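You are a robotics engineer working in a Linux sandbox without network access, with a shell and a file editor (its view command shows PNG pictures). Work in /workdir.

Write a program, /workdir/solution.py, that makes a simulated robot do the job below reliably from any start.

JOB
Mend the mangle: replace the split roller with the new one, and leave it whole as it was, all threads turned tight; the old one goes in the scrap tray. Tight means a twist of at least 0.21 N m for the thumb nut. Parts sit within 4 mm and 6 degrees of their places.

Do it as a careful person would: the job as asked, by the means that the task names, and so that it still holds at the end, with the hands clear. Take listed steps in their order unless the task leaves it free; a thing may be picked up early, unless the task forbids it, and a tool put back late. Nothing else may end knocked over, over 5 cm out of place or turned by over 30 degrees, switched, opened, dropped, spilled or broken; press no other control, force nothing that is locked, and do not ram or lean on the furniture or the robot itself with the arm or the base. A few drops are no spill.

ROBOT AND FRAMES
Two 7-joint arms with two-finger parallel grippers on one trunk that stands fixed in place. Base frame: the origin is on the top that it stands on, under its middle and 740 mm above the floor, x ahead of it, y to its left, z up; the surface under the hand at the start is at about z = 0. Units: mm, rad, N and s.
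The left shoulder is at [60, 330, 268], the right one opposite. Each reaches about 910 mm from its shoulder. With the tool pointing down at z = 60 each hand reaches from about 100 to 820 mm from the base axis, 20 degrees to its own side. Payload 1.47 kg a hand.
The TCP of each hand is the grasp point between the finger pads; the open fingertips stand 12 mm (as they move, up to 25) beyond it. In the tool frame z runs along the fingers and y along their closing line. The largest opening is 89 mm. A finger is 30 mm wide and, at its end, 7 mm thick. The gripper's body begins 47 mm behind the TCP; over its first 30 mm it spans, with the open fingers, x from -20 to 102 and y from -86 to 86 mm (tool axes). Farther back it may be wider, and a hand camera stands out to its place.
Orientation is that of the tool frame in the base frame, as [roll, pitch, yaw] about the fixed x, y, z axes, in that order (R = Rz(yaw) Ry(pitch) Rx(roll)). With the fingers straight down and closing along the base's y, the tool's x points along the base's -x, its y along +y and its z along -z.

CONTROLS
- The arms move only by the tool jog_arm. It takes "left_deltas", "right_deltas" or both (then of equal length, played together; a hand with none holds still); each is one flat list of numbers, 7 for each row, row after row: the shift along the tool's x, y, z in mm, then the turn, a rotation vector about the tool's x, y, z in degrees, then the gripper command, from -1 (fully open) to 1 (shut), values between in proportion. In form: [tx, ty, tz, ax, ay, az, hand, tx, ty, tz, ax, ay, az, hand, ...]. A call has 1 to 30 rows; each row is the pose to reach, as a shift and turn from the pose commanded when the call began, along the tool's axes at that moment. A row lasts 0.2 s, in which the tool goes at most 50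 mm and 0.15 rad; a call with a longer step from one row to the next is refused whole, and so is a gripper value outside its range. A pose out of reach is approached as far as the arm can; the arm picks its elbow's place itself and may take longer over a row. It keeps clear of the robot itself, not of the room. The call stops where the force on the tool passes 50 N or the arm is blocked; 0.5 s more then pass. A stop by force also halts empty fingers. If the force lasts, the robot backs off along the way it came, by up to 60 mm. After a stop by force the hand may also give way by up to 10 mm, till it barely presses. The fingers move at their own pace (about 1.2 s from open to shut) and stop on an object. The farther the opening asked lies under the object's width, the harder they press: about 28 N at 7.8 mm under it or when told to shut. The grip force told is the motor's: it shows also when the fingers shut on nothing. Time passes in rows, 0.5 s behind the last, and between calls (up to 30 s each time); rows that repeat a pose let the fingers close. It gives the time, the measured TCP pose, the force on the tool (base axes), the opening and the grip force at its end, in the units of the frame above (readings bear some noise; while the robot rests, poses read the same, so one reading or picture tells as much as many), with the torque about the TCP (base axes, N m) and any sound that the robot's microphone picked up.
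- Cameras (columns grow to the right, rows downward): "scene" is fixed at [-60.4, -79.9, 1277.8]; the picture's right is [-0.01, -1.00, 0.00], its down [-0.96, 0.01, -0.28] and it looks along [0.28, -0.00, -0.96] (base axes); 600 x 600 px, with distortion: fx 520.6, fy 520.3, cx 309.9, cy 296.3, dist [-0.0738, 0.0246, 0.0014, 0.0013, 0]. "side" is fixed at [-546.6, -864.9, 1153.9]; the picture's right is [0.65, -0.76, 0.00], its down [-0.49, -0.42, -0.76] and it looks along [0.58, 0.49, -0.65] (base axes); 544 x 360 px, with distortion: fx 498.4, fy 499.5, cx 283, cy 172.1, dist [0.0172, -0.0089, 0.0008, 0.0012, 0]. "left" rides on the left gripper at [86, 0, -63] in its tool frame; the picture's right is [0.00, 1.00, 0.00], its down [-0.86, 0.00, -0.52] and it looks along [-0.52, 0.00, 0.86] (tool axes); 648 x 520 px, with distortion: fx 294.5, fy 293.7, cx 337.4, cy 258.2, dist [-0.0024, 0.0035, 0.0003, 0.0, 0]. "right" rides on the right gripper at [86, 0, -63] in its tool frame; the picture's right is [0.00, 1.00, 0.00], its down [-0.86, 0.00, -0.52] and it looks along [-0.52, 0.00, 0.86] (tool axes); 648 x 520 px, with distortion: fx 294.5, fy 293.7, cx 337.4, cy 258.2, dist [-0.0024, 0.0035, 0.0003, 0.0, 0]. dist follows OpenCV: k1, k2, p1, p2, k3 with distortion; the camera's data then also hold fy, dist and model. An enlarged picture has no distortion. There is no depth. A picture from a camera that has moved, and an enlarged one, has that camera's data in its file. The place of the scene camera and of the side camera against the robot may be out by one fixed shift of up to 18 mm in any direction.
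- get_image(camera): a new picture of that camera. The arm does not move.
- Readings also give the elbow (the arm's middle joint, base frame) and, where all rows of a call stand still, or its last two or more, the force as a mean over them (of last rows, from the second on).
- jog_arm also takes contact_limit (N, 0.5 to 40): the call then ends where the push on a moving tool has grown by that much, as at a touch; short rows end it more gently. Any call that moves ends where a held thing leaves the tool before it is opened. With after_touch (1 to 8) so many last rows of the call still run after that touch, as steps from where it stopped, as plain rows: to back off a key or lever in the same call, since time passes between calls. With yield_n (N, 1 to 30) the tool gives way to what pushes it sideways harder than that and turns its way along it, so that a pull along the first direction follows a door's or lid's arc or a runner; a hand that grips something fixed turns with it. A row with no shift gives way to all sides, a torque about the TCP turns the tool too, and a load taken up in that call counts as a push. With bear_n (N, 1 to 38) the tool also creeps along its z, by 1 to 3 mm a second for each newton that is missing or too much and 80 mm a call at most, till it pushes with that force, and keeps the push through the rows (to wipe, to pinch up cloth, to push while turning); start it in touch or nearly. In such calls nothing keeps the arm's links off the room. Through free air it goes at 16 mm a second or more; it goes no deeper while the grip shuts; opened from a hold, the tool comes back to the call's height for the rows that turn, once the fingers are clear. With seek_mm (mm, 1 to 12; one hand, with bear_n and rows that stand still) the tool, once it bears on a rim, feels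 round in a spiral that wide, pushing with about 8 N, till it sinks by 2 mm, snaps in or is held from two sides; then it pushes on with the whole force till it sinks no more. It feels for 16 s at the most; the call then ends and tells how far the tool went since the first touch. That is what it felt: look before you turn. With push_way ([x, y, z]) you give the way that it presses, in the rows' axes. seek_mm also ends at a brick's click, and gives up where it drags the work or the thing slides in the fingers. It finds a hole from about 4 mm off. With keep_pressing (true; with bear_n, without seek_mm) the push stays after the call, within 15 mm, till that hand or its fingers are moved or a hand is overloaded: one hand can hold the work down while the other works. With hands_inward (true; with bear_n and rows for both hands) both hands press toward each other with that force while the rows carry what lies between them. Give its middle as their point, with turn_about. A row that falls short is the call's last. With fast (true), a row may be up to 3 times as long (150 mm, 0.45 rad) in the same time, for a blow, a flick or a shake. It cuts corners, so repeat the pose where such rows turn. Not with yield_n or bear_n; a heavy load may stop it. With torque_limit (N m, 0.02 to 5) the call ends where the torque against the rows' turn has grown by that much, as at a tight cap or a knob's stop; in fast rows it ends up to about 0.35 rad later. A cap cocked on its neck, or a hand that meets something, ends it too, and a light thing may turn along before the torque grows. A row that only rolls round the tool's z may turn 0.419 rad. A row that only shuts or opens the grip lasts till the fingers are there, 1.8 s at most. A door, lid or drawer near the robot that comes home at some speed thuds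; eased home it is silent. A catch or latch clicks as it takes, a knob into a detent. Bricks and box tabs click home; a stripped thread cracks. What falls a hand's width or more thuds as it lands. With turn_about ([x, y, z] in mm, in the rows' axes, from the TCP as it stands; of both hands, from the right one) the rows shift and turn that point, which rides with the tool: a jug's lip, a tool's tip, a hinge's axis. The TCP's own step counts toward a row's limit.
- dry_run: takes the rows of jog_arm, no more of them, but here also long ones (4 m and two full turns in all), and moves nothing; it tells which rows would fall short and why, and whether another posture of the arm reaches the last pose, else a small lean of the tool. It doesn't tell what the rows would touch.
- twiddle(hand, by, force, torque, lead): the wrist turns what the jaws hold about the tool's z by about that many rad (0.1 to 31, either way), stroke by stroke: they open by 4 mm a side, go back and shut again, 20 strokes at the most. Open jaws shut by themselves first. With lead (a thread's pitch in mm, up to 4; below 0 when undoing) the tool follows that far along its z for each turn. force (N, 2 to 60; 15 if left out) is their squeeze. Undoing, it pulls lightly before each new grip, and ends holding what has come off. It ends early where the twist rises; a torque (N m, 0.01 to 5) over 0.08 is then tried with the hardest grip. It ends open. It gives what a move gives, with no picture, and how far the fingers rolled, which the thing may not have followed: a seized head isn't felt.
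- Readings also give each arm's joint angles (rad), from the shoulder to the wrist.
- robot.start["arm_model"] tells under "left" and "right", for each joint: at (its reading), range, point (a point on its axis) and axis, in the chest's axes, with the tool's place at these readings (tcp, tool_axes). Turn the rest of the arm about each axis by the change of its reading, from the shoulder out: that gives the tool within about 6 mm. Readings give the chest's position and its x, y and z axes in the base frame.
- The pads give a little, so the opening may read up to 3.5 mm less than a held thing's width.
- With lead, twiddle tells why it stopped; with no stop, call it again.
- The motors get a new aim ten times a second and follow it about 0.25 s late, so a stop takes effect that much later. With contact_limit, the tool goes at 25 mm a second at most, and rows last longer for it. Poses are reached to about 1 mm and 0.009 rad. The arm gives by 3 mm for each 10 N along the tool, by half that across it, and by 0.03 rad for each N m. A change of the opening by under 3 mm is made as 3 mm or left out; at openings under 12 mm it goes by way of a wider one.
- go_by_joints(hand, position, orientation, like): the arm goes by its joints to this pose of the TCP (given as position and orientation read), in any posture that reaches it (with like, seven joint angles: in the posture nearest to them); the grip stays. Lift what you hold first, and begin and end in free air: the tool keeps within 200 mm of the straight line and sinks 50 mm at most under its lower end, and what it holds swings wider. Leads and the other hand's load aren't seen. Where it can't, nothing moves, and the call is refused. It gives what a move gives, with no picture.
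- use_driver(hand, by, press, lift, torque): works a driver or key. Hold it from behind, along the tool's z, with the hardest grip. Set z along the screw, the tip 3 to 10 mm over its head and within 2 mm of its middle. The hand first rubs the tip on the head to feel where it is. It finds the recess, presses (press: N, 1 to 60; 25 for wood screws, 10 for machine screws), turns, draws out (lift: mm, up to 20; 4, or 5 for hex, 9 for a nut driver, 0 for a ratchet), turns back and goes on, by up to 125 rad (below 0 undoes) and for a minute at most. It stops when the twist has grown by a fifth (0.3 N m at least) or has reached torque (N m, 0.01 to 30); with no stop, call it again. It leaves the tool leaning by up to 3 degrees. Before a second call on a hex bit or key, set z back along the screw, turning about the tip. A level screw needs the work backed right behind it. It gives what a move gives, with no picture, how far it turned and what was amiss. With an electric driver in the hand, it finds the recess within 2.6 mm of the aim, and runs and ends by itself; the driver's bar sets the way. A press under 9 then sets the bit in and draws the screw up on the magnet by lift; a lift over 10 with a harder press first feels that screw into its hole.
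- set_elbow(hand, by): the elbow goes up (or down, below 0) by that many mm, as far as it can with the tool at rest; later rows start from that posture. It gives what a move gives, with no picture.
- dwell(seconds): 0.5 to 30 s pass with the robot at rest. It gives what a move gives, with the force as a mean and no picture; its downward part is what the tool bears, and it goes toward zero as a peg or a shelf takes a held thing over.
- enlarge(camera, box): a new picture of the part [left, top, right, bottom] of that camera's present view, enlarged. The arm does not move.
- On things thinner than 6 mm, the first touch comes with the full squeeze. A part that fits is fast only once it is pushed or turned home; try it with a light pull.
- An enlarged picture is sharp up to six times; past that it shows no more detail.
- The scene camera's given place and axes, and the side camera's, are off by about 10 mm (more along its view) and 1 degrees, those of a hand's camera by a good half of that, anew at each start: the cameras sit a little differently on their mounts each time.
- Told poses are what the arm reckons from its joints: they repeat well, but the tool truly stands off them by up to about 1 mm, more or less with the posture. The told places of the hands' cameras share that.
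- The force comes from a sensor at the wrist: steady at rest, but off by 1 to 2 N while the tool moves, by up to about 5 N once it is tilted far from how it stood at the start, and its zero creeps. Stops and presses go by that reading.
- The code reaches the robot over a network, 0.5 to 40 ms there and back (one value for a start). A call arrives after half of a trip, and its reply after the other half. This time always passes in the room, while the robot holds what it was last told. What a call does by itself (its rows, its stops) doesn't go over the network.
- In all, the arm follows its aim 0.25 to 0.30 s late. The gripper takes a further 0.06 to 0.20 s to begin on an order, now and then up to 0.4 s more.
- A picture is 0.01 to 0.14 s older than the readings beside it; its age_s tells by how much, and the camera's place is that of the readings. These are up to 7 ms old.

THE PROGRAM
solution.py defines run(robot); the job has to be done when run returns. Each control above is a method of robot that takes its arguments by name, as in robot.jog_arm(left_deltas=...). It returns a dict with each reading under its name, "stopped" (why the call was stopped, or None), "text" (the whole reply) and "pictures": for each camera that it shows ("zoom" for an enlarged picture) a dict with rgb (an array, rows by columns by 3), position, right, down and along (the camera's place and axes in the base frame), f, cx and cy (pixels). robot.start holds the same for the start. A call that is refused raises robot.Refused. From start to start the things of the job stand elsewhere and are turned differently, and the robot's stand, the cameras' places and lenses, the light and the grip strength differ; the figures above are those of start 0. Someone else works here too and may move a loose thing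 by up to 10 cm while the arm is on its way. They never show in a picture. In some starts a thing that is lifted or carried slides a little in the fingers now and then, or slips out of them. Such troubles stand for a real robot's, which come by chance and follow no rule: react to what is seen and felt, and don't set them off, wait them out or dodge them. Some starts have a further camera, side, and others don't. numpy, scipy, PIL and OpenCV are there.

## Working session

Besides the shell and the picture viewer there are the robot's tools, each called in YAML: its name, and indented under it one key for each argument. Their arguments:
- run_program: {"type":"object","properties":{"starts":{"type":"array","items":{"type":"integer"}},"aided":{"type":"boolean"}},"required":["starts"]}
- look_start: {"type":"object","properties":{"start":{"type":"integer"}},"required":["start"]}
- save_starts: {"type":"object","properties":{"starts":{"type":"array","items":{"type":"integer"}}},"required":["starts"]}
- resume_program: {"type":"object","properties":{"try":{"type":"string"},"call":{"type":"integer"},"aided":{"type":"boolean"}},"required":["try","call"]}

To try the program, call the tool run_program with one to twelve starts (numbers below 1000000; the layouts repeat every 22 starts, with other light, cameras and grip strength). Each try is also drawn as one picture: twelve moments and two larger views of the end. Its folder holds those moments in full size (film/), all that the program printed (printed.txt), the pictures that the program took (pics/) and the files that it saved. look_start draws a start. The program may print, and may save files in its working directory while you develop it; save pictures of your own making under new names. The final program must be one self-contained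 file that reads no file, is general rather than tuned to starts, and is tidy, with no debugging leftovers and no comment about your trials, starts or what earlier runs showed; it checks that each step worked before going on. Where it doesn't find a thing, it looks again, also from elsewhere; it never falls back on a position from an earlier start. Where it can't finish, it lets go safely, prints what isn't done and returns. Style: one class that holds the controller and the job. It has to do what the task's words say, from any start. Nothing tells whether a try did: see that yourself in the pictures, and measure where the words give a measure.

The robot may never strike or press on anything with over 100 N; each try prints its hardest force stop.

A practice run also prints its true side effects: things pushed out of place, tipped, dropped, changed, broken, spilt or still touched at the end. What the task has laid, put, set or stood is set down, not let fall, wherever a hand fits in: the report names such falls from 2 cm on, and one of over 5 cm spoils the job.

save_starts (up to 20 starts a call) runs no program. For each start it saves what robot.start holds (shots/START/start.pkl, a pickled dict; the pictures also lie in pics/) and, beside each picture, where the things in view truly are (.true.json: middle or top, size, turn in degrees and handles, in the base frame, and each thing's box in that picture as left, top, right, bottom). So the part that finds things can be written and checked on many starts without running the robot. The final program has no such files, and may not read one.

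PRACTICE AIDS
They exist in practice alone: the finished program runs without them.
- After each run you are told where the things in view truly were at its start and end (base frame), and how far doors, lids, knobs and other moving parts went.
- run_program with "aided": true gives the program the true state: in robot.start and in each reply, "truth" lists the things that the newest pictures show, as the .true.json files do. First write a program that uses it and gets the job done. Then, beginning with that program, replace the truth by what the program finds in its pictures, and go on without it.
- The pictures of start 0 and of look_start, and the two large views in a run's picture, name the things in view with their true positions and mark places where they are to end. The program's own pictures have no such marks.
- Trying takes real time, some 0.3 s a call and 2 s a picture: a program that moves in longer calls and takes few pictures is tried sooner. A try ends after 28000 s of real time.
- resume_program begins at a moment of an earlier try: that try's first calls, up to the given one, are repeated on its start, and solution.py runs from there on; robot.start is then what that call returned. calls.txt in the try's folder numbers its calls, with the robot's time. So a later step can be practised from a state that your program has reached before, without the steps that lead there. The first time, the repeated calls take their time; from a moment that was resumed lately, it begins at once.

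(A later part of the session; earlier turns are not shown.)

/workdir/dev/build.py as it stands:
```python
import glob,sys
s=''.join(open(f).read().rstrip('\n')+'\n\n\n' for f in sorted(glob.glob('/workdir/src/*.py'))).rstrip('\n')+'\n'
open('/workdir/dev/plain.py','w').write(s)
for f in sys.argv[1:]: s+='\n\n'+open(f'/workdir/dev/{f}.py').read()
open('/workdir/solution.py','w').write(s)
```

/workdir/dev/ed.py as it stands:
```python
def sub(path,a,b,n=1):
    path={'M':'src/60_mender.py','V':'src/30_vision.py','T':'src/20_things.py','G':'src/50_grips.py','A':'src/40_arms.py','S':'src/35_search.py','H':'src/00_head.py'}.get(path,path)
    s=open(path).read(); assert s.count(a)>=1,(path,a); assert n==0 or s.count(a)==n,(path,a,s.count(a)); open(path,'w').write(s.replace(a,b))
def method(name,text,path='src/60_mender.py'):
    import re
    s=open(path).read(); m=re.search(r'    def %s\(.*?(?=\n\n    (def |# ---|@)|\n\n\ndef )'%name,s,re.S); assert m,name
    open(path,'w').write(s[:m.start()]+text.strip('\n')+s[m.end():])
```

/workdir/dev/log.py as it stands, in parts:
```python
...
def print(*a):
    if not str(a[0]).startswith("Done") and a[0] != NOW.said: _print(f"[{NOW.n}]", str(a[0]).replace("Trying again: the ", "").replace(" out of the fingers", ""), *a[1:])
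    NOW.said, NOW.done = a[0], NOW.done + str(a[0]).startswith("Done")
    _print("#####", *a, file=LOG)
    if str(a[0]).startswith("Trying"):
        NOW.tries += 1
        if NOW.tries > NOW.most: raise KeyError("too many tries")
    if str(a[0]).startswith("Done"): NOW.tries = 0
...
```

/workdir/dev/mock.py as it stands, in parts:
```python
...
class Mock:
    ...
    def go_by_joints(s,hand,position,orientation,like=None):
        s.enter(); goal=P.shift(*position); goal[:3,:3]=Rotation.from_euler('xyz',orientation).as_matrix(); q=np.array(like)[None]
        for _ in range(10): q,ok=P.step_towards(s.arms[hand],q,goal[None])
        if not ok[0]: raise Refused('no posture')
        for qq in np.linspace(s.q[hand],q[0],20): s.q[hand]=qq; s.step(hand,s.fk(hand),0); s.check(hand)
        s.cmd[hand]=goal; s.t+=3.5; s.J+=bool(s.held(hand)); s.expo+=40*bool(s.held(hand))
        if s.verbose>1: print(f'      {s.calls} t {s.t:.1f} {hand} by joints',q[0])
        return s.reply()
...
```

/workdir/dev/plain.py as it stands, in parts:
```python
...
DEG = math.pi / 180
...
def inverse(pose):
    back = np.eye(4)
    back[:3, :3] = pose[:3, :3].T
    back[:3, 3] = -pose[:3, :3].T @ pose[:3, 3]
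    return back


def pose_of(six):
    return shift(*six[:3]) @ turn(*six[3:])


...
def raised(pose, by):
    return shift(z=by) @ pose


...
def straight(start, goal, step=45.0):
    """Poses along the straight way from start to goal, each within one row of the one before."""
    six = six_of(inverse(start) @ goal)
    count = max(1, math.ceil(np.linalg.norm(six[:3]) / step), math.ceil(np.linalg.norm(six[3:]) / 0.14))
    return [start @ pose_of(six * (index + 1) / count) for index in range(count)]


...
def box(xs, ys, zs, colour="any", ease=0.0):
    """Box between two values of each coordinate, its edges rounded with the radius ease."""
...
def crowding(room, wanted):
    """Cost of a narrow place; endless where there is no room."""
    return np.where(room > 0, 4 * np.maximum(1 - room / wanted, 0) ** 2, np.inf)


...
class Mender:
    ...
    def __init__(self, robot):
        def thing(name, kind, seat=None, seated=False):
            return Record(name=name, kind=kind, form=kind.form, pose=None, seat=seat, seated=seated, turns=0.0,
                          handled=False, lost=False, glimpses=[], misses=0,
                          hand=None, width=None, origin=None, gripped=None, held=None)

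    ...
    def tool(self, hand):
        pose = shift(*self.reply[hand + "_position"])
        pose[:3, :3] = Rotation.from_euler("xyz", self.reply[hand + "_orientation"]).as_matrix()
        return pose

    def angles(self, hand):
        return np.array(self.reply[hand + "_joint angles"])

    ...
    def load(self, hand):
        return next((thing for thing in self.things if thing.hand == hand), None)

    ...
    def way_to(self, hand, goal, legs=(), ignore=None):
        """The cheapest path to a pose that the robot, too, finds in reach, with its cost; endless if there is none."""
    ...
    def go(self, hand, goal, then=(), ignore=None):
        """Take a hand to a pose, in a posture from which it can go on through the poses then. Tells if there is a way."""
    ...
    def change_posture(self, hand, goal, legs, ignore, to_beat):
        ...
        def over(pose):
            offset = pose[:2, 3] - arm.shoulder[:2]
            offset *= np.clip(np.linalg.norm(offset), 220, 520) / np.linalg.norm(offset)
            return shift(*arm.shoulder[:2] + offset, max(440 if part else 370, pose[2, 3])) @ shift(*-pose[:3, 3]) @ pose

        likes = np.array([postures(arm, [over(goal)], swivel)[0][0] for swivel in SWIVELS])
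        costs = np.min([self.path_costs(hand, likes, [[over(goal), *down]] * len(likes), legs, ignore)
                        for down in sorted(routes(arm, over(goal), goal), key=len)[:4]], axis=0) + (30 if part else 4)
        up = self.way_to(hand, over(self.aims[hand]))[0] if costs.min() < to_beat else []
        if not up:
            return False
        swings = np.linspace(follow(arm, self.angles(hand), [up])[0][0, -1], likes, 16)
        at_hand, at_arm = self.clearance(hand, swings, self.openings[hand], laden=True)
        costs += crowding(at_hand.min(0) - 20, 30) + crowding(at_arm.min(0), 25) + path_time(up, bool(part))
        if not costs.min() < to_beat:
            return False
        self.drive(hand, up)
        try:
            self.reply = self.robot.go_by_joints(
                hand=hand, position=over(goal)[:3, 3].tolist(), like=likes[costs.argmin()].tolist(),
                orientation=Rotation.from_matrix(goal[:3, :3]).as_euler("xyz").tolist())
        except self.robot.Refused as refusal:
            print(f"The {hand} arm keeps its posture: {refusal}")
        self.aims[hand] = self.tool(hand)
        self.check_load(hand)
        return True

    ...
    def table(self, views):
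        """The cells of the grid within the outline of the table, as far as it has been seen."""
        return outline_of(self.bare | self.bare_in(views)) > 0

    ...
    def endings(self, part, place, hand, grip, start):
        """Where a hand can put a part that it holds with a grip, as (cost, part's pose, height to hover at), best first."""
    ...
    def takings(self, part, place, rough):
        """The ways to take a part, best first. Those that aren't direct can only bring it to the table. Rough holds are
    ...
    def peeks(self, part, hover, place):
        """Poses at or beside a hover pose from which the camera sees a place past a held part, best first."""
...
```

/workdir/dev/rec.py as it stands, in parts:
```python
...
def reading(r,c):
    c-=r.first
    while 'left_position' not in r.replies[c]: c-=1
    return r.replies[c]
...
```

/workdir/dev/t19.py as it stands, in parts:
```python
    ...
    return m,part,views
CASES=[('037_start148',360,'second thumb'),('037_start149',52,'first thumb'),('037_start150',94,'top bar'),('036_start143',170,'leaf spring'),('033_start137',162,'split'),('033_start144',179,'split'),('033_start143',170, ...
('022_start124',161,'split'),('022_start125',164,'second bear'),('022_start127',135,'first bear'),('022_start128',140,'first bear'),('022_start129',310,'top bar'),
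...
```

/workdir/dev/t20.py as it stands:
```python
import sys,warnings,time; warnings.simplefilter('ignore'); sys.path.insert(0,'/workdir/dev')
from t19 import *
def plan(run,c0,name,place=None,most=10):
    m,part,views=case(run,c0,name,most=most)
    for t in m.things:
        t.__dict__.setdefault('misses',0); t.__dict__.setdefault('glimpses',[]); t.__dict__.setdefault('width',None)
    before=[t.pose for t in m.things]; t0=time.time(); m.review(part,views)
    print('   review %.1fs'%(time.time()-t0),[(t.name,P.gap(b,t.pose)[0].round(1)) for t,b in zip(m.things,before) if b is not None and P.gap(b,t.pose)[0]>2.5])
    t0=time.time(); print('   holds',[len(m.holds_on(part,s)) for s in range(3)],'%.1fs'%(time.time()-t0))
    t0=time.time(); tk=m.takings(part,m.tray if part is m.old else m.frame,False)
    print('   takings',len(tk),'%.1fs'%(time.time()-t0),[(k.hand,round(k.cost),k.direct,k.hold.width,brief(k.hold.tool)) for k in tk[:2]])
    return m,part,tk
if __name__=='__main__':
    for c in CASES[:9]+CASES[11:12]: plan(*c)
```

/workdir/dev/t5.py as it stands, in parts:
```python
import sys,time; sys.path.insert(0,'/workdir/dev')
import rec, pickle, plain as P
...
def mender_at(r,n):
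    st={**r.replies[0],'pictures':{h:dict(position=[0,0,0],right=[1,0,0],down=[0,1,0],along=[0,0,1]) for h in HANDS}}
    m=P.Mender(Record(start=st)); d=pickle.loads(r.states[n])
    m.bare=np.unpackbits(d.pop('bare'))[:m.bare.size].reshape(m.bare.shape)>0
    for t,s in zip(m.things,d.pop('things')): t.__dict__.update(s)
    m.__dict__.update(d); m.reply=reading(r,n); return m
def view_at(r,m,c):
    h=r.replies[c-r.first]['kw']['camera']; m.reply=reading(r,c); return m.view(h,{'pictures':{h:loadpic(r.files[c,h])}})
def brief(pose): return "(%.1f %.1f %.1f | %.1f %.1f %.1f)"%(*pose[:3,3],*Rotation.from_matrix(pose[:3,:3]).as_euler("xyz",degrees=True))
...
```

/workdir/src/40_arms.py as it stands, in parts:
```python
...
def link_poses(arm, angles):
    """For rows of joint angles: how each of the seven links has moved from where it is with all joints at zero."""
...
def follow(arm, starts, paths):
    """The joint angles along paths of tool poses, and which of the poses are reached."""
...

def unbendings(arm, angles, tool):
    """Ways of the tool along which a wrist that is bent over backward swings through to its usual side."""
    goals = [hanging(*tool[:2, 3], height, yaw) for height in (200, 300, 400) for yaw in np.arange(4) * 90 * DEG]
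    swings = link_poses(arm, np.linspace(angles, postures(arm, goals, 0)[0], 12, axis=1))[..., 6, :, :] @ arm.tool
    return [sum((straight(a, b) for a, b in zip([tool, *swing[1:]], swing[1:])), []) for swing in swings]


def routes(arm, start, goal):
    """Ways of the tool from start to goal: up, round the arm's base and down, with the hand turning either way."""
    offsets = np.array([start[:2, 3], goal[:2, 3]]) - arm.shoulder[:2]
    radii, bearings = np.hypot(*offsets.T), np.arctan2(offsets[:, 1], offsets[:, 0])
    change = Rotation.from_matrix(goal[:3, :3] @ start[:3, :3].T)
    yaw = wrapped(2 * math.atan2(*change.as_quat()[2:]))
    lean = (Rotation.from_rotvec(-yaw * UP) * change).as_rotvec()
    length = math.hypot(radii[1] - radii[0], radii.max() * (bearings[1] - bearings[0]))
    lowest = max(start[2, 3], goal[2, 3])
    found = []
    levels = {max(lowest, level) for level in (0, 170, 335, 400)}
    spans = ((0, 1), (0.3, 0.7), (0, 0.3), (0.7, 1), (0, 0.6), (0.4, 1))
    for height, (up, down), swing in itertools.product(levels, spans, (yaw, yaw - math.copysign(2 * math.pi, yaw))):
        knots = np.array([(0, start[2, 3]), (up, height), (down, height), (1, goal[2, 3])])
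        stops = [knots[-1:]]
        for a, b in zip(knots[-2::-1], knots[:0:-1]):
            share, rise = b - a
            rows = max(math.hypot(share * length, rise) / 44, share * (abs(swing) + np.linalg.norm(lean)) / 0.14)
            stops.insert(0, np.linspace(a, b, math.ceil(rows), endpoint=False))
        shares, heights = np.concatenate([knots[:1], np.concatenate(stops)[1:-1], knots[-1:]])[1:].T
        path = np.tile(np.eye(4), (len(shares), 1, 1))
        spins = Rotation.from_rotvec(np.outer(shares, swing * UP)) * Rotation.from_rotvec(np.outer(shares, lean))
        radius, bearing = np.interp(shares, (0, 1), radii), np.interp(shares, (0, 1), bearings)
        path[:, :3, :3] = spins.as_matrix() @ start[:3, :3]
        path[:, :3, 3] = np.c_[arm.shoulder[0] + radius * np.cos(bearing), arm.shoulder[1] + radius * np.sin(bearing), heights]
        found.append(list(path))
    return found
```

```bash
cd /workdir; python3 - <<'E'
import sys; sys.path.insert(0,'dev')
from ed import sub
s=open('src/40_arms.py').read()
a=s.index('def unbendings'); b=s.index('def routes')
open('src/40_arms.py','w').write(s[:a]+s[b:])
sub('M','''        up = self.way_to(hand, over(self.aims[hand]))[0] if costs.min() < to_beat else []
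        if not up:
''','''        up = []
        for lower in (0, 80, 160, 240) if costs.min() < to_beat else ():
            up = up or self.way_to(hand, raised(over(self.aims[hand]), -lower))[0]
        if not up:
''')
sub('M','''        try:
            self.reply = self.robot.go_by_joints(
                hand=hand, position=over(goal)[:3, 3].tolist(), like=likes[costs.argmin()].tolist(),
                orientation=Rotation.from_matrix(goal[:3, :3]).as_euler("xyz").tolist())
        except''','''        try:
            # A wrist that is bent back swings the tool wide as it comes round, so it goes in stages.
            for like in swings[5::5, costs.argmin()] if self.angles(hand)[5] < 0 else swings[-1:, costs.argmin()]:
                pose = link_poses(arm, like)[6] @ arm.tool
                self.reply = self.robot.go_by_joints(hand=hand, position=pose[:3, 3].tolist(), like=like.tolist(),
                                                     orientation=Rotation.from_matrix(pose[:3, :3]).as_euler("xyz").tolist())
        except''')
E
python3 dev/build.py >/dev/null; sed -n 20,70p dev/mock.py; sed -n 205,330p dev/mock.py
```

```text
            c=on.mean(0); u=on[0]-c; u/=np.linalg.norm(u); v=np.cross(pl[:3],u)
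            body.faces.append((on[np.argsort(np.arctan2((on-c)@v,(on-c)@u))],pl))
    return body.faces
class Refused(Exception): pass
class Mock:
    Refused=Refused
    def __init__(s,i,seed=0,trouble=0.0,verbose=False):
        s.rng=np.random.default_rng(seed*100+i); s.st=start(i); s.t=0; s.verbose=verbose; s.trouble=trouble
        s.expo=0; s.high=0; s.J=0; s.calls=0; s.pics=0; s.notes=[]; s.cpu=0; s.cpu0=None; s.keep=None; s.force=os.environ.get("FORCE","").split(); s.shove=int(os.environ.get("SHOVE",0))
        chest=P.shift(*s.st['chest position']); chest[:3,:3]=Rotation.from_matrix(np.array(s.st['chest axes']).T).as_matrix()
        s.arms={h:P.arm_of(s.st['arm_model'][h],chest) for h in P.HANDS}
        s.q={h:np.array(s.st[h+'_joint angles'],float) for h in P.HANDS}
        s.cmd={h:s.fk(h) for h in P.HANDS}; s.meas=dict(s.cmd)
        s.off={h:P.shift(*s.rng.normal(size=3)*0.4) for h in P.HANDS}
        s.w={h:88.8 for h in P.HANDS}; s.F={h:np.zeros(3) for h in P.HANDS}; s.Tz={h:0.0 for h in P.HANDS}
        s.mount={h:P.pose_of(np.r_[s.rng.normal(size=3)*3.3,s.rng.normal(size=3)*0.006]) for h in P.HANDS}
        s.cam=P.shift(86,0,-63); s.cam[:3,:3]=Rotation.from_matrix(np.array([[0,1,0],[-0.8555,0,-0.518],[-0.518,0,0.8555]]).T).as_matrix()
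        T={t['name']:t for t in truth(i)}; B=i%22 in(6,10,12,16)
        m=T['mangle frame']; s.M=P.upright(*m['centre'][:2],0,m['yaw']*DEG)
        n=T['new roller']; rest={1:(350,-250),5:(300,-400),6:(850,50),7:(300,-500),10:(850,50),18:(300,-500)}.get(i%22,n['centre'][:2])
        s.RT=P.upright(*rest,0,math.pi/2*B); tr=T['scrap']
        def th(name,kind,pose,colour,seat=None): return R(name=name,kind=kind,form=kind.form,pose=pose,colour=colour,seat=seat,hand=None,held=None,turns=0.0,threaded=False,twist=0.0)
        s.things=[th('frame',P.FRAME,s.M,'pale'),th('tray',P.TRAY,P.upright(*tr['top'][:2],0,(tr['yaw']+90)*DEG),'tray'),th('rest',P.REST,s.RT,'wood'),
                  th('leaflet',P.LEAFLET,s.RT@P.upright(265,-50,0,-math.pi/2),'pale')]
        for name,kind,seat in P.STACK:
            s.things.append(th(name,kind,s.M@seat,{id(P.NUT):'brass',id(P.BAR):'wood',id(P.SPRING):'steel',id(P.BLOCK):'brass'}[id(kind)],seat))
            if kind is P.NUT: s.things[-1].threaded=True; s.things[-1].twist=0.25
        s.things+=[th('old',P.ROLLER,s.M@P.ROLLER_SEAT,'old',P.ROLLER_SEAT),th('new',P.ROLLER,P.upright(*n['centre'],n['yaw']*DEG),'pale',P.ROLLER_SEAT)]
        s.table=P.box((-420,350),(-310,940),(-20,0)); s.floor=P.box((-3000,3000),(-3000,3000),(-760,-740))
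        s.start=s.reply(pictures=P.HANDS); s.start['arm_model']=s.st['arm_model']; s.cpu0=time.process_time()
    def note(s,text):
        if not s.notes or s.notes[-1][1][:30]!=text[:30]:
            s.notes.append((s.calls,text)); print('   !! call',s.calls,'t %.0f'%s.t,text)
    def fk(s,h,q=None): return P.link_poses(s.arms[h],s.q[h] if q is None else q)[6]@s.arms[h].tool
    def true(s,h): return s.off[h]@s.meas[h]
    def held(s,h): return next((t for t in s.things if t.hand==h),None)
    def enter(s):
        d=time.process_time()-s.cpu0; s.cpu+=d; s.t+=min(d,30); s.calls+=1
        if s.verbose and d>3: print('      cpu %.1f before call'%d,s.calls)
    def reply(s,stopped=None,text='',pictures=()):
        r=dict(stopped=stopped,t=s.t,text=text,pictures={h:s.render(h) for h in pictures})
        r['chest position']=s.st['chest position']; r['chest axes']=s.st['chest axes']
        for h in P.HANDS:
            r[h+'_position']=s.meas[h][:3,3].round(1).tolist(); r[h+'_orientation']=list(Rotation.from_matrix(s.meas[h][:3,:3]).as_euler('xyz').round(3))
            t=s.held(h); f=s.F[h]-(P.UP*t.kind.weight if t and not t.threaded else 0)
            r[h+'_force']=(f+s.rng.normal(size=3)*0.25).round(1).tolist(); r[h+'_ft_torque']=[0,0,round(s.Tz[h]+s.rng.normal()*0.005,2)]
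            r[h+'_width']=round(s.w[h],1); r[h+'_finger_force']=28.0 if t else 0.0; r[h+'_joint angles']=list(s.q[h].round(3))
        s.cpu0=time.process_time()
        return r
    # pictures
    def render(s,h):
                    pts=P.moved(P.inverse(x.pose)@t.pose,t.form.points[::5])
                    d=max(P.depth_in(body,pts).max() for body in x.form.solids)
                    if d>3.2+3*(x.name=='rest'): s.note(f'{t.name} hits {x.name} by {d:.1f}')
        o=P.HANDS[1-P.HANDS.index(h)]; ob=P.arm_balls(s.arms[o],s.q[o],P.hand_balls(s.w[o]))
        if P.room_to_balls(b.centres[mv],b.radii[mv],ob.centres,ob.radii)<0: s.note('arms meet')
    def rows(s,left_deltas,right_deltas,limit=True):
        h='left' if left_deltas is not None else 'right'; rows=np.array(left_deltas or right_deltas,float).reshape(-1,7)
        if not 1<=len(rows)<=30 or np.abs(rows[:,6]).max()>1 or not np.isfinite(rows).all(): raise Refused(f'bad rows {len(rows)} {rows[:,6]}')
        poses=[P.pose_of(np.r_[r[:3],r[3:6]*DEG]) for r in rows]
        for a,b in zip([np.eye(4)]+poses,poses):
            six=P.six_of(P.inverse(a)@b); roll=np.linalg.norm(six[3:5])<1e-3
            if limit and (np.linalg.norm(six[:3])>50 or np.linalg.norm(six[3:])>(0.419 if roll else 0.15)): raise Refused(f'long step {six}')
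        return h,rows,poses
    def jog_arm(s,left_deltas=None,right_deltas=None,contact_limit=None,torque_limit=None,bear_n=None,seek_mm=None):
        s.enter()
        if seek_mm:
            h='left' if left_deltas else 'right'; t=s.held(h); seat=min((s.M@x.seat for x in s.things if x.kind is P.NUT),key=lambda x:P.gap(x,t.pose)[0])
            s.cmd[h]=P.shift(*seat[:3,3]+(0,0,5)-t.pose[:3,3])@s.meas[h]; t.inside=True; s.step(h,s.cmd[h],0); s.cmd[h]=s.meas[h]; s.t+=5; return s.reply('sank')
        pass; h,rows,poses=s.rows(left_deltas,right_deltas); base=s.cmd[h]; f0=s.F[h].copy(); t0=s.Tz[h]; stopped=None; text=''; prev=np.eye(4); t_in=s.t
        for r,rel in zip(rows,poses):
            lastz=s.meas[h][2,3]; six=P.six_of(P.inverse(prev)@rel); d=np.linalg.norm(six[:3]); wait=s.fingers(h,r[6])
            s.t+=max(0.2,d/25*(contact_limit is not None),wait*(d<1e-6 and np.linalg.norm(six[3:])<1e-6))
            n=max(1,math.ceil(d/0.5) if contact_limit else 1,math.ceil(abs(six[5])/0.03) if torque_limit else 1)
            for k in range(1,n+1):
                goal=base@prev@P.pose_of(six*k/n)
                if s.step(h,goal,six[5]/n): text='out of reach'; s.note(f'{h} fell short')
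                s.cmd[h]=goal if not text else s.fk(h)
                if np.linalg.norm(s.F[h])>50: stopped='force'; s.note('force stop')
                if contact_limit and np.linalg.norm(s.F[h]-f0)>contact_limit and np.linalg.norm(s.F[h])>np.linalg.norm(f0): stopped='contact'
                if torque_limit and s.Tz[h]-t0>torque_limit: stopped='torque'
                if stopped: break
            prev=rel; s.check(h); t=s.held(h)
            if t and not t.inside and not t.threaded and not contact_limit: s.expo+=(s.meas[h][2,3]/280)**2; s.high+=s.meas[h][2,3]>320
            forced=t and any(f in t.name for f in s.force) and t.pose[2,3]<120 and d>25 and all(P.room_to_boxes(P.moved(t.pose,t.form.points)*(1,1,0)+(0,0,3),np.zeros(len(t.form.points)),o.kind.boxes,o.pose).min()>12 for o in s.things if o is not t) and s.rng.random()<0.6
            if forced: s.force.remove(next(f for f in s.force if f in t.name))
            if t and not t.inside and not t.threaded and d>20 and (forced or s.rng.random()<s.trouble):
                if forced or s.rng.random()<0.5: s.note(f'(trouble) {t.name} slips out'); t.hand=None; s.w[h]=0; s.land(t)
                else: s.note(f'(trouble) {t.name} slides'); t.held=P.shift(*s.rng.uniform(-4,4,3)*(1,0,0.5))@P.turn(y=s.rng.uniform(-.06,.06))@t.held
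            if not t and d>20 and s.meas[h][2,3]>300 and s.rng.random()<s.trouble/5:
                loose=[x for x in s.things[4:] if x.hand is None and x.pose[2,3]<25]
                if loose: x=loose[s.rng.integers(len(loose))]; x.pose=P.shift(*s.rng.uniform(-40,40,2))@x.pose@P.turn(z=s.rng.uniform(-.4,.4)); s.note(f'(trouble) {x.name} moved')
            if not t and s.shove:
                for x in s.things[4:]:
                    if x.hand is None and x.pose[2,3]<25 and P.gap(x.pose,s.meas[h])[0]<110 and s.meas[h][2,3]<lastz-5 and s.shove and s.rng.random()<0.5:
                        for _ in range(50):
                            a=s.rng.uniform(0,6.28); new=P.shift(*s.rng.uniform(30,100)*np.array([math.cos(a),math.sin(a)]))@x.pose@P.turn(z=s.rng.uniform(-.4,.4))
                            if x.kind is P.BLOCK: new=P.upright(*new[:2,3],0,P.heading(new))@x.kind.rests[s.rng.choice([0,1,2,1,2,3,4,5])]
                            pts=P.moved(new,x.form.points[::3])
                            if all(P.room_to_boxes(pts,np.zeros(len(pts)),o.kind.boxes,o.pose).min()>8 for o in s.things if o is not x) and P.depth_in(s.table,P.moved(P.inverse(s.RT),pts*(1,1,0)-(0,0,10))).min()>0:
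                                x.pose=new; s.shove-=1; s.note(f'(trouble) {x.name} shoved, tilt {P.tilt(new)/DEG:.0f} x up {new[2,0]:.1f}'); break
            if stopped: break
        s.t+=0.5+0.5*bool(stopped)
        if s.verbose>1: print(f'      {s.calls} t {s.t:.1f} +{s.t-t_in:.1f} {h} {len(rows)} rows ->',s.meas[h][:3,3].round(1),'yaw %.0f'%(P.heading(s.meas[h])/DEG),'w',round(s.w[h]),stopped or '',[f.name for f in traceback.extract_stack()[:-1] if f.name not in('jog','drive','<module>','run','mend','one')][-3:])
        return s.reply(stopped,text)
    def dry_run(s,left_deltas=None,right_deltas=None):
        s.enter(); h,rows,poses=s.rows(left_deltas,right_deltas,False); poses=[s.cmd[h]@p for p in poses]
        path=[p for a,b in zip([s.cmd[h]]+poses,poses) for p in P.straight(a,b)]; s.calls-=0
        return s.reply(text='every row is in reach' if P.follow(s.arms[h],s.q[h],[path])[1].all() else 'row would fall short')
    def go_by_joints(s,hand,position,orientation,like=None):
        s.enter(); goal=P.shift(*position); goal[:3,:3]=Rotation.from_euler('xyz',orientation).as_matrix(); q=np.array(like)[None]
        for _ in range(10): q,ok=P.step_towards(s.arms[hand],q,goal[None])
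        if not ok[0]: raise Refused('no posture')
        for qq in np.linspace(s.q[hand],q[0],20): s.q[hand]=qq; s.step(hand,s.fk(hand),0); s.check(hand)
        s.cmd[hand]=goal; s.t+=3.5; s.J+=bool(s.held(hand)); s.expo+=40*bool(s.held(hand))
        if s.verbose>1: print(f'      {s.calls} t {s.t:.1f} {hand} by joints',q[0])
        return s.reply()
    def verdict(s):
        bad=[]
        for t in s.things[4:]:
            if t.name=='old':
                if np.abs(P.moved(P.inverse(s.things[1].pose),t.pose[:3,3])-(0,0,26)).max()>15: bad.append('old')
            elif min(P.gap(s.M@x.seat,t.pose)[0] for x in s.things if x.kind is t.kind)>4 or t.hand: bad.append(t.name)
            elif t.kind is P.NUT and t.twist<0.23: bad.append('loose')
        return bad
def one(i,seed=0,trouble=0.0,verbose=0,keep=None):
    m=Mock(i,seed,trouble,verbose); m.keep=keep; t=time.time()
    if verbose<1: P.print=lambda x:None if x.startswith('Done') else print('   ',m.calls,x)
    else: P.print=lambda x:print(f'  [{m.calls} t {m.t:.0f} cpu {m.cpu:.0f}]',x)
    try: P.run(m)
    except Exception: traceback.print_exc()
    print(f'== start {i}: bad {m.verdict()} notes {len(m.notes)} sim {m.t:.0f} cpu {m.cpu:.0f} calls {m.calls} pics {m.pics} real {time.time()-t:.0f} expo {m.expo:.0f} high {m.high} J {m.J}',flush=True)
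    return m
if __name__=='__main__':
    import argparse; a=argparse.ArgumentParser(); a.add_argument('starts',type=int,nargs='*'); a.add_argument('-v',type=int,default=0); a.add_argument('-s',type=int,default=0); a.add_argument('-t',type=float,default=0); a.add_argument('-k'); a=a.parse_args()
    if a.k: os.system(f'rm -rf {a.k}; mkdir -p {a.k}')
    for i in a.starts: one(i,a.s,a.t,a.v,a.k)
```

```bash
cd /workdir; cat > dev/t22.py <<'E'
import sys,warnings; warnings.simplefilter('ignore'); sys.path.insert(0,'/workdir/dev')
from t5 import *
class Stub:
    class Refused(Exception): pass
    def __init__(s,m,verbose=True): s.m=m; s.verbose=verbose; s.t=0; m.robot=s
    def put(s,h,q,pose):
        r=dict(s.m.reply); r[h+'_joint angles']=list(q); r[h+'_position']=list(pose[:3,3]); r[h+'_orientation']=list(Rotation.from_matrix(pose[:3,:3]).as_euler('xyz')); r['stopped']=None; r['text']=''; return r
    def path(s,kw):
        h='left' if 'left_deltas' in kw else 'right'; rows=np.array(kw[h+'_deltas']).reshape(-1,7)
        poses=[s.m.aims[h]@P.pose_of(np.r_[r[:3],r[3:6]*DEG]) for r in rows]
        return h,[p for a,b in zip([s.m.aims[h]]+poses,poses) for p in P.straight(a,b)]
    def dry_run(s,**kw):
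        h,path=s.path(kw); return dict(text='ok' if P.follow(s.m.arms[h],s.m.angles(h),[path])[1].all() else 'fall short')
    def jog_arm(s,**kw):
        h,path=s.path(kw); a,ok=P.follow(s.m.arms[h],s.m.angles(h),[path]); s.t+=0.2*len(path)+0.5
        if s.verbose: print('    jog',h,len(path),brief(path[-1]),a[0,-1].round(2),ok.all())
        return s.put(h,a[0,-1],path[-1])
    def go_by_joints(s,hand,position,orientation,like):
        arm=s.m.arms[hand]; tools=P.link_poses(arm,np.linspace(s.m.angles(hand),like,20))[:,6]@arm.tool; p=tools[:,:3,3]; u=(p[-1]-p[0]); L=np.linalg.norm(u); u/=L
        dev=np.linalg.norm(p-p[0]-np.clip((p-p[0])@u,0,L)[:,None]*u,axis=1).max(); s.t+=4
        if s.verbose: print('    joints',hand,brief(tools[-1]),np.round(like,2),'dev %.0f sink %.0f'%(dev,min(p[0,2],p[-1,2])-p[:,2].min()))
        return s.put(hand,like,tools[-1])
def patch(m):
    for t in m.things:
        t.__dict__.setdefault('misses',0); t.__dict__.setdefault('glimpses',[]); t.__dict__.setdefault('width',None)
if __name__=='__main__':
    r=load('037_start148')
    for n in (460,464,451,435):
        m=mender_at(r,n); patch(m); Stub(m); m.last_view=view_at(r,m,458); m.reply=reading(r,n); part=m.things[5]; print(n,part.name,part.hand)
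        t=time.time()
        if part.hand:
            grip=P.inverse(part.held)
            for _,end,hover in m.endings(part,m.frame,'left',grip,m.tool('left'))[:8]:
                chain=[P.raised(end@grip,hover),end@grip]
                if any(m.go('left',st,chain,part) for st in m.peeks(part,chain[0],m.frame)): print('went'); break
        else: print(m.go('left',m.waiting_poses['left']))
        print('%.1fs'%(time.time()-t))
E
python3 dev/t22.py
```

```text
460 second thumb nut left
    jog left 3 (495.3 107.7 200.0 | 180.0 0.1 -165.5) [ 1.02  0.85 -1.09  1.3  -2.41 -1.41  0.23] True
    joints left (716.0 -54.5 365.7 | -117.7 39.8 -141.7) [ 0.69  0.58 -0.49  1.33 -1.62 -0.37 -0.56] dev 67 sink 6
    joints left (737.5 70.3 484.4 | -129.3 35.7 -111.6) [ 0.36  0.32  0.11  1.35 -0.83  0.68 -1.35] dev 50 sink 0
    joints left (410.9 22.0 440.0 | -180.0 -0.0 -165.5) [ 0.04  0.05  0.71  1.38 -0.03  1.72 -2.14] dev 19 sink 1
    jog left 6 (410.9 22.0 282.0 | -180.0 -0.0 -165.5) [ 0.01 -0.05  0.7   1.93  0.03  1.25 -2.19] True
went
4.2s
464 second thumb nut left
    jog left 1 (494.9 107.7 200.0 | 179.9 0.1 -165.5) [ 1.02  0.84 -1.08  1.3  -2.41 -1.41  0.24] True
    joints left (715.0 -55.6 366.4 | -117.7 39.8 -141.7) [ 0.69  0.58 -0.48  1.33 -1.62 -0.37 -0.56] dev 67 sink 6
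    joints left (736.9 69.6 485.2 | -129.2 35.8 -111.6) [ 0.36  0.31  0.12  1.35 -0.83  0.68 -1.35] dev 50 sink 0
    joints left (410.9 22.0 440.0 | -180.0 -0.0 -165.5) [ 0.04  0.05  0.71  1.38 -0.03  1.72 -2.14] dev 19 sink 1
    jog left 6 (410.9 22.0 282.0 | -180.0 -0.0 -165.5) [ 0.01 -0.05  0.7   1.93  0.03  1.25 -2.19] True
went
3.5s
451 second thumb nut None
    jog left 6 (483.4 112.0 370.0 | -179.9 34.9 164.5) [ 1.97  0.26 -1.69  1.64 -2.88 -0.93 -0.  ] True
    joints left (708.5 322.5 525.5 | -98.7 5.1 -85.5) [ 1.01  0.02 -1.12  1.7  -1.92 -0.03  0.27] dev 77 sink 0
    joints left (475.3 729.5 542.1 | -140.9 -48.5 23.5) [ 0.04 -0.22 -0.56  1.77 -0.96  0.87  0.55] dev 85 sink 0
    joints left (250.0 580.0 450.0 | 180.0 0.0 100.0) [-0.92 -0.46 -0.    1.83  0.    1.77  0.82] dev 72 sink 0
    jog left 2 (250.0 580.0 450.0 | 180.0 0.0 100.0) [-0.92 -0.46 -0.    1.83  0.    1.77  0.82] True
True
0.3s
435 second thumb nut None
    jog left 5 (295.4 52.3 290.0 | 179.8 35.1 -135.8) [ 2.18  0.8  -1.58  1.69 -2.94 -1.35  1.38] True
    joints left (635.7 34.1 355.8 | -121.8 -28.5 -93.5) [ 1.41  0.35 -1.21  1.73 -2.04 -0.3   1.3 ] dev 94 sink 46
    joints left (626.2 576.2 506.0 | -170.6 -64.4 42.8) [ 0.63 -0.1  -0.85  1.78 -1.15  0.76  1.21] dev 113 sink 0
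    joints left (250.0 580.0 450.0 | -180.0 0.0 100.0) [-0.14 -0.55 -0.48  1.82 -0.25  1.81  1.13] dev 96 sink 4
    jog left 2 (250.0 580.0 450.0 | 180.0 0.0 100.0) [-0.14 -0.55 -0.48  1.82 -0.25  1.81  1.13] True
True
0.4s
```

```bash
cd /workdir; grep -n "#####" runs/*037*155*/log.txt 2>/dev/null | head -30; ls runs | tail -14; cat dev/lg.sh
```

```text
85:##### Done: take off the first thumb nut.
117:##### Done: take off the second thumb nut.
140:##### Done: take off the top bar.
162:##### Done: take off the leaf spring.
184:##### Done: take off the first bearing block.
206:##### Done: take off the second bearing block.
231:##### Done: scrap the split roller.
239:##### Trying again: the fingers met something on their way to the new roller.
250:##### Trying again: the fingers met something on their way to the new roller.
261:##### Trying again: the fingers met something on their way to the new roller.
279:##### Trying again: the right hand finds no way with the new roller.
282:##### Trying again: the right hand finds no way with the new roller.
332:##### Done: put in the new roller.
362:##### Done: put back the second bearing block.
399:##### Done: put back the first bearing block.
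433:##### Done: put back the leaf spring.
463:##### Done: put back the top bar.
518:##### Done: put back the second thumb nut.
569:##### Done: put back the first thumb nut.
572:##### steps 14/14 cpu 38
035_start137
036_start143
037_start148
037_start149
037_start150
037_start151
037_start152
037_start153
037_start154
037_start155
037_start156
037_start157
037_start158
037_start159
#!/bin/bash
# lg.sh TRY FROM TO [grep -v pattern]
awk -v a=$2 -v b=$3 '/^[0-9]+ /{n=$1} n>=a && n<=b' $(ls $1/log.txt /workdir/runs/$1*/log.txt 2>/dev/null) | grep -v "truth\|dry_\|get_ \|fit fitted${4:+\|$4}" | sed -E 's/jog_ //; s/\[[-0-9., ]*\] (.*)->/\1->/; s/contact_limit/cl/; s/torque_limit/tl/; s/, /,/g; s/ +/ /g' | cut -c1-${W:-170}
```

```bash
cd /workdir; sed -n 231,300p runs/037_start155/log.txt | grep -v "truth\|dry_\|get_ \|fit fitted" | sed -E 's/jog_ //; s/\[[-0-9., ]*\] (.*)->/\1->/; s/contact_limit/cl/; s/, /,/g; s/ +/ /g' | cut -c1-190
```

```text
##### Done: scrap the split roller.
172 t330 L approach>go 30r -> [293.0,-285.4,123.6] (0.0 0.1 -72.0) F[0.1,-0.3,-0.2] T[0.04,0.01,-0.02] w56.0 
 find new roller True 150 [173] (273.5 -229.5 30.5 | 0.0 0.1 107.9) was (271.7 -229.0 32.2 | 0.0 -0.1 107.8) shares [0.81]
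175 t331 L take>move 3r -> [274.3,-229.9,91.3] (0.0 0.0 -72.0) F[-0.1,0.0,-0.4] T[0.0,-0.02,-0.02] w56.0 
176 t334 L take>move 10r {'cl': 5} -> [274.4,-229.8,50.4] (0.0 0.1 -72.0) F[1.2,0.1,-0.7] T[0.05,-0.03,-0.03] w56.0 STOP 10
##### Trying again: the fingers met something on their way to the new roller.
177 t335 L back_off>grip 1r -> [273.9,-230.2,50.9] (0.0 0.0 -72.0) F[1.2,0.0,-0.6] T[0.03,0.01,-0.02] w56.0 
179 t336 L bring>back_off 3r -> [274.1,-229.2,125.7] (0.0 0.0 -72.1) F[0.0,-0.3,-0.5] T[0.04,-0.01,-0.02] w56.0 
181 t337 L approach>go 3r -> [291.6,-286.6,122.5] (-0.2 -0.4 -72.0) F[-0.3,-0.4,-0.6] T[0.05,-0.04,-0.02] w56.0 
 find new roller True 150 [182] (273.3 -230.1 31.0 | 0.0 0.2 107.9) was (273.5 -229.5 30.5 | 0.0 0.1 107.9) shares [0.8,0.57]
184 t339 L take>move 3r -> [273.2,-230.0,91.3] (-0.2 -0.5 -72.0) F[-0.2,-0.3,-0.2] T[0.04,-0.03,-0.02] w56.0 
185 t341 L take>move 10r {'cl': 5} -> [272.9,-230.0,51.0] (-0.3 -0.5 -72.1) F[-0.1,0.1,0.7] T[0.04,0.02,-0.04] w56.3 STOP 10
##### Trying again: the fingers met something on their way to the new roller.
186 t342 L back_off>grip 1r -> [272.9,-230.0,51.1] (-0.3 -0.5 -72.0) F[-0.04,-0.13,0.47] T[0.06,0.03,-0.04] w56.3 
188 t343 L bring>back_off 3r -> [273.0,-230.1,126.3] (-0.1 -0.2 -72.0) F[-0.1,-0.3,-0.2] T[0.04,0.0,-0.03] w56.0 
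190 t349 L approach>go 24r -> [255.2,-172.7,122.7] (-0.3 0.2 107.8) F[-0.1,-0.5,-0.3] T[0.06,-0.03,-0.02] w56.0 
 find new roller True 150 [191] (272.8 -228.6 30.2 | 0.0 -0.4 108.0) was (273.3 -230.1 31.0 | 0.0 0.2 107.9) shares [0.83,0.76]
193 t351 L take>move 3r -> [273.6,-228.9,90.2] (0.0 -0.4 107.9) F[0.0,-0.4,-0.1] T[0.05,-0.01,-0.02] w56.0 
194 t354 L take>move 10r {'cl': 5} -> [274.5,-228.3,50.0] (0.0 -0.4 107.9) F[0.5,-0.2,0.0] T[0.05,-0.02,-0.03] w56.0 STOP 10
##### Trying again: the fingers met something on their way to the new roller.
195 t355 L back_off>grip 1r -> [273.7,-228.3,50.5] (-0.1 -0.3 108.0) F[1.08,-0.27,-0.21] T[0.01,-0.03,0.01] w56.0 
197 t356 L bring>back_off 3r -> [272.0,-228.6,125.5] (-0.0 -0.4 107.8) F[0.1,-0.4,-0.4] T[0.05,0.01,-0.03] w56.0 
199 t363 L step_aside>go 30r -> [456.8,415.6,453.3] (0.0 -0.3 -17.3) F[0.0,-0.2,-0.3] T[0.02,0.0,-0.03] w56.0 
200 t367 L step_aside>go 16r -> [250.2,578.9,450.9] (-0.1 -0.1 100.1) F[0.3,-0.2,-0.1] T[0.02,0.03,-0.03] w56.0 
202 t371 R approach>go 14r -> [291.0,-284.9,122.1] (0.0 0.3 -72.0) F[-0.1,-0.2,0.4] T[0.03,0.0,0.0] w56.0 
 find new roller True 150 [203] (272.7 -229.5 30.2 | 0.0 -0.1 107.9) was (272.8 -228.6 30.2 | 0.0 -0.4 108.0) shares [0.82,0.81]
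205 t372 R take>move 3r -> [272.6,-229.4,90.3] (-0.1 0.3 -72.0) F[0.1,0.0,0.0] T[0.0,0.03,0.01] w56.0 
206 t374 R take>move 10r {'cl': 5} -> [274.3,-228.7,43.6] (0.0 0.4 -72.0) F[2.8,-0.1,2.1] T[-0.03,0.06,0.03] w55.6 
 fit has_stayed ROLLER [207] (272.6 -229.6 30.5 | -0.0 0.1 107.9) moved [-0. 0.13 0.26] [-0. 0.19 -0. ] share 0.95 n 100
208 t377 R take>grip 1r -> [272.8,-229.5,41.6] (-0.1 0.2 -72.0) F[-0.24,-1.13,0.55] T[0.02,0.06,0.02] w43.6 
209 t378 R rise>move 3r -> [272.6,-229.4,102.3] (-0.0 0.2 -72.1) F[0.4,0.3,-5.3] T[-0.04,0.06,-0.01] w43.6 
##### Trying again: the right hand finds no way with the new roller.
211 t379 R bring>back_off 3r -> [272.5,-229.9,177.0] (-0.0 0.2 -72.0) F[0.1,-0.3,-5.2] T[0.04,0.02,0.0] w43.6 
##### Trying again: the right hand finds no way with the new roller.
213 t380 R bring>back_off 3r -> [273.0,-229.5,252.6] (-0.0 0.2 -72.0) F[0.2,0.1,-4.8] T[-0.01,0.03,0.01] w43.6 
215 t387 R carry>go 30r -> [266.8,-425.9,114.4] (-0.1 0.1 163.4) F[-0.1,-0.1,-5.0] T[0.03,-0.01,0.0] w43.6 
216 t389 R carry>go 4r -> [256.3,-443.8,94.7] (0.0 0.2 -172.8) F[-0.1,-0.1,-5.1] T[0.02,0.0,-0.01] w43.6 
 fit measure_load ROLLER [217] (256.4 -444.0 83.4 | -0.0 0.2 7.1) moved [ 0.03 -0.16 0.71] [-0.01 0.36 -0.1 ] share 0.96 n 98
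 fit measure_load ROLLER [217] (256.3 -444.0 83.4 | -0.0 0.3 7.1) moved [-0.02 -0.16 0.66] [-0. 0.48 -0.1 ] share 0.98 n 98
 fit measure_load ROLLER [217] (257.0 -443.9 83.4 | -0.0 0.3 7.1) moved [ 0.66 -0.16 0.66] [-0. 0.48 -0.1 ] share 0.97 n 99
218 t390 R set_down>move 3r -> [255.9,-443.5,45.7] (0.0 0.6 -172.3) F[0.0,-0.2,-4.8] T[0.03,0.01,-0.01] w43.6 
219 t392 R set_down>lower 11r {'cl': 3} -> [255.4,-444.7,34.3] (0.0 0.6 -172.3) F[0.0,-0.4,-4.9] T[0.07,0.02,0.01] w43.6 STOP 9 
220 t393 R let_go>grip 1r -> [256.6,-444.3,34.5] (0.0 0.6 -172.3) F[-0.18,-0.27,-0.77] T[0.03,0.01,0.01] w56.0 
221 t395 R let_go>move 3r -> [255.8,-444.3,114.3] (0.1 0.8 -172.3) F[0.3,0.1,0.2] T[-0.02,0.05,0.0] w56.0 
224 t399 R go>change_posture 6r -> [256.6,-444.0,369.6] (0.1 0.7 -172.3) F[0.1,-0.4,0.3] T[0.06,0.03,0.0] w56.0 
225 t406 R go_b go>change_posture -> [223.0,-477.6,370.0] (-8.5 -23.6 -169.2) F[0.0,-0.2,0.5] T[0.02,-0.03,-0.02] w56.0 
```

```bash
cd /workdir; python3 - <<'E'
import sys; sys.path.insert(0,'dev')
from ed import sub
sub('T','''                      *(box((114 * end, 126 * end), (-20, 20), (8, 37), "wood") for end in (1, -1))], 5), (6,))''',
'''                      *(box((114 * end, 126 * end), (-20, 20), (8, 37), "wood") for end in (1, -1))], 5), (6,),
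               extra=[box((111 * end, 129 * end), (-22, 22), (8, 38)) for end in (1, -1)])''')
sub('M','''        if stage == 2:
            for hold, room in zip(holds, rooms[rooms > 0]):
                hold.cost += 20 + 2 * crowding(room, 4)
            holds''','''        for hold, room in zip(holds, rooms[rooms > 0]):
            hold.cost += (20 + 2 * crowding(room, 4)) * (stage == 2) + (1 + 5 * part.misses) * crowding(room, 6)
        if stage == 2:
            holds''')
sub('M','''            if any(taking.direct and taking.cost < 55 for taking in found) or stage == 2 and found and not rough:
''','''            good = any(taking.direct and taking.cost < 55 for taking in found)
            if stage == 1 and good and not part.misses or stage == 2 and (good or found and part.misses < 2):
''')
sub('M','''    def takings(self, part, place, rough):
        """The ways to take a part, best first. Those that aren't direct can only bring it to the table. Rough holds are
        considered if there are no others, or if they are asked for."""''','''    def takings(self, part, place):
        """The ways to take a part, best first. Those that aren't direct can only bring it to the table. Rough holds are
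        considered if there are no others, or if the fingers have missed twice."""''')
sub('M','self.takings(part, place, part.misses > 1)[:6]','self.takings(part, place)[:6]')
sub('M','''                costs, onward = np.array([hold.cost for hold in holds], float), {}
''','''                costs, onward = np.array([hold.cost for hold in holds]) + 12.0 * part.setbacks.count(hand), {}
''')
sub('M','handled=False, lost=False, glimpses=[], misses=0,','handled=False, lost=False, glimpses=[], misses=0, setbacks=[],')
sub('M','''        failed, chances, searches = False, 0, 0
''','''        failed, chances, searches, part.setbacks = False, 0, 0, []
''')
sub('M','''                print(f"Trying again: {snag}.")
                failed = True
''','''                print(f"Trying again: {snag}.")
                part.setbacks.append(part.hand)
                failed = True
''')
E
sed -i 's/m.takings(part,m.tray if part is m.old else m.frame,False)/m.takings(part,m.tray if part is m.old else m.frame)/' dev/t20.py; grep -n "takings(" dev/*.py | grep -v plain.py; sed -n 1,45p src/10_solids.py
```

```text
dev/t20.py:10:    t0=time.time(); tk=m.takings(part,m.tray if part is m.old else m.frame)
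# --------------------------------------------------------------------------------------------- shapes

def solid(points, colour="any"):
    """Convex body with its face planes, and its edges with the normals of the faces beside them."""
    points = np.asarray(points, float)
    hull = ConvexHull(points)
    edges = []
    for face, neighbours in enumerate(hull.neighbors):
        for corner, other in enumerate(neighbours):
            normals = hull.equations[[face, other], :3]
            if face < other and normals[0] @ normals[1] < 0.99999:
                edges.append((points[np.delete(hull.simplices[face], corner)], normals))
    corners = points[hull.vertices]
    middle = (corners.min(0) + corners.max(0)) / 2
    return Record(corners=corners, planes=np.unique(hull.equations.round(6), axis=0), edges=edges, middle=middle,
                  radius=np.linalg.norm(corners - middle, axis=1).max(), colour=colour)


def box(xs, ys, zs, colour="any", ease=0.0):
    """Box between two values of each coordinate, its edges rounded with the radius ease."""
    corners = np.array(list(itertools.product(xs, ys, zs)), float)
    if ease:
        outward = np.sign(corners - corners.mean(0))
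        bulges = np.r_[np.eye(3), (1 - np.eye(3)) / math.sqrt(2)]
        corners = ((corners - ease * outward)[:, None] + ease * outward[:, None] * bulges).reshape(-1, 3)
    return solid(corners, colour)


def rod(radius, ends, colour="any", axis=2, at=(0, 0), sides=36):
    """Cylinder along a coordinate axis; at holds its other two coordinates."""
    ring = [(at[0] + radius * math.cos(a), at[1] + radius * math.sin(a)) for a in np.arange(sides) * 2 * math.pi / sides]
    return solid([(*point[:axis], end, *point[axis:]) for point in ring for end in ends], colour)


def depth_in(body, points):
    """How far points lie inside a convex body; below 0 outside."""
    return -(points @ body.planes[:, :3].T + body.planes[:, 3]).max(1)


def intrusion(points, things):
    """How deep points reach into things, given as (shape, pose)."""
    return max(depth_in(body, moved(inverse(pose), points)).max() for form, pose in things for body in form.solids)


def resting(form, pose):
```

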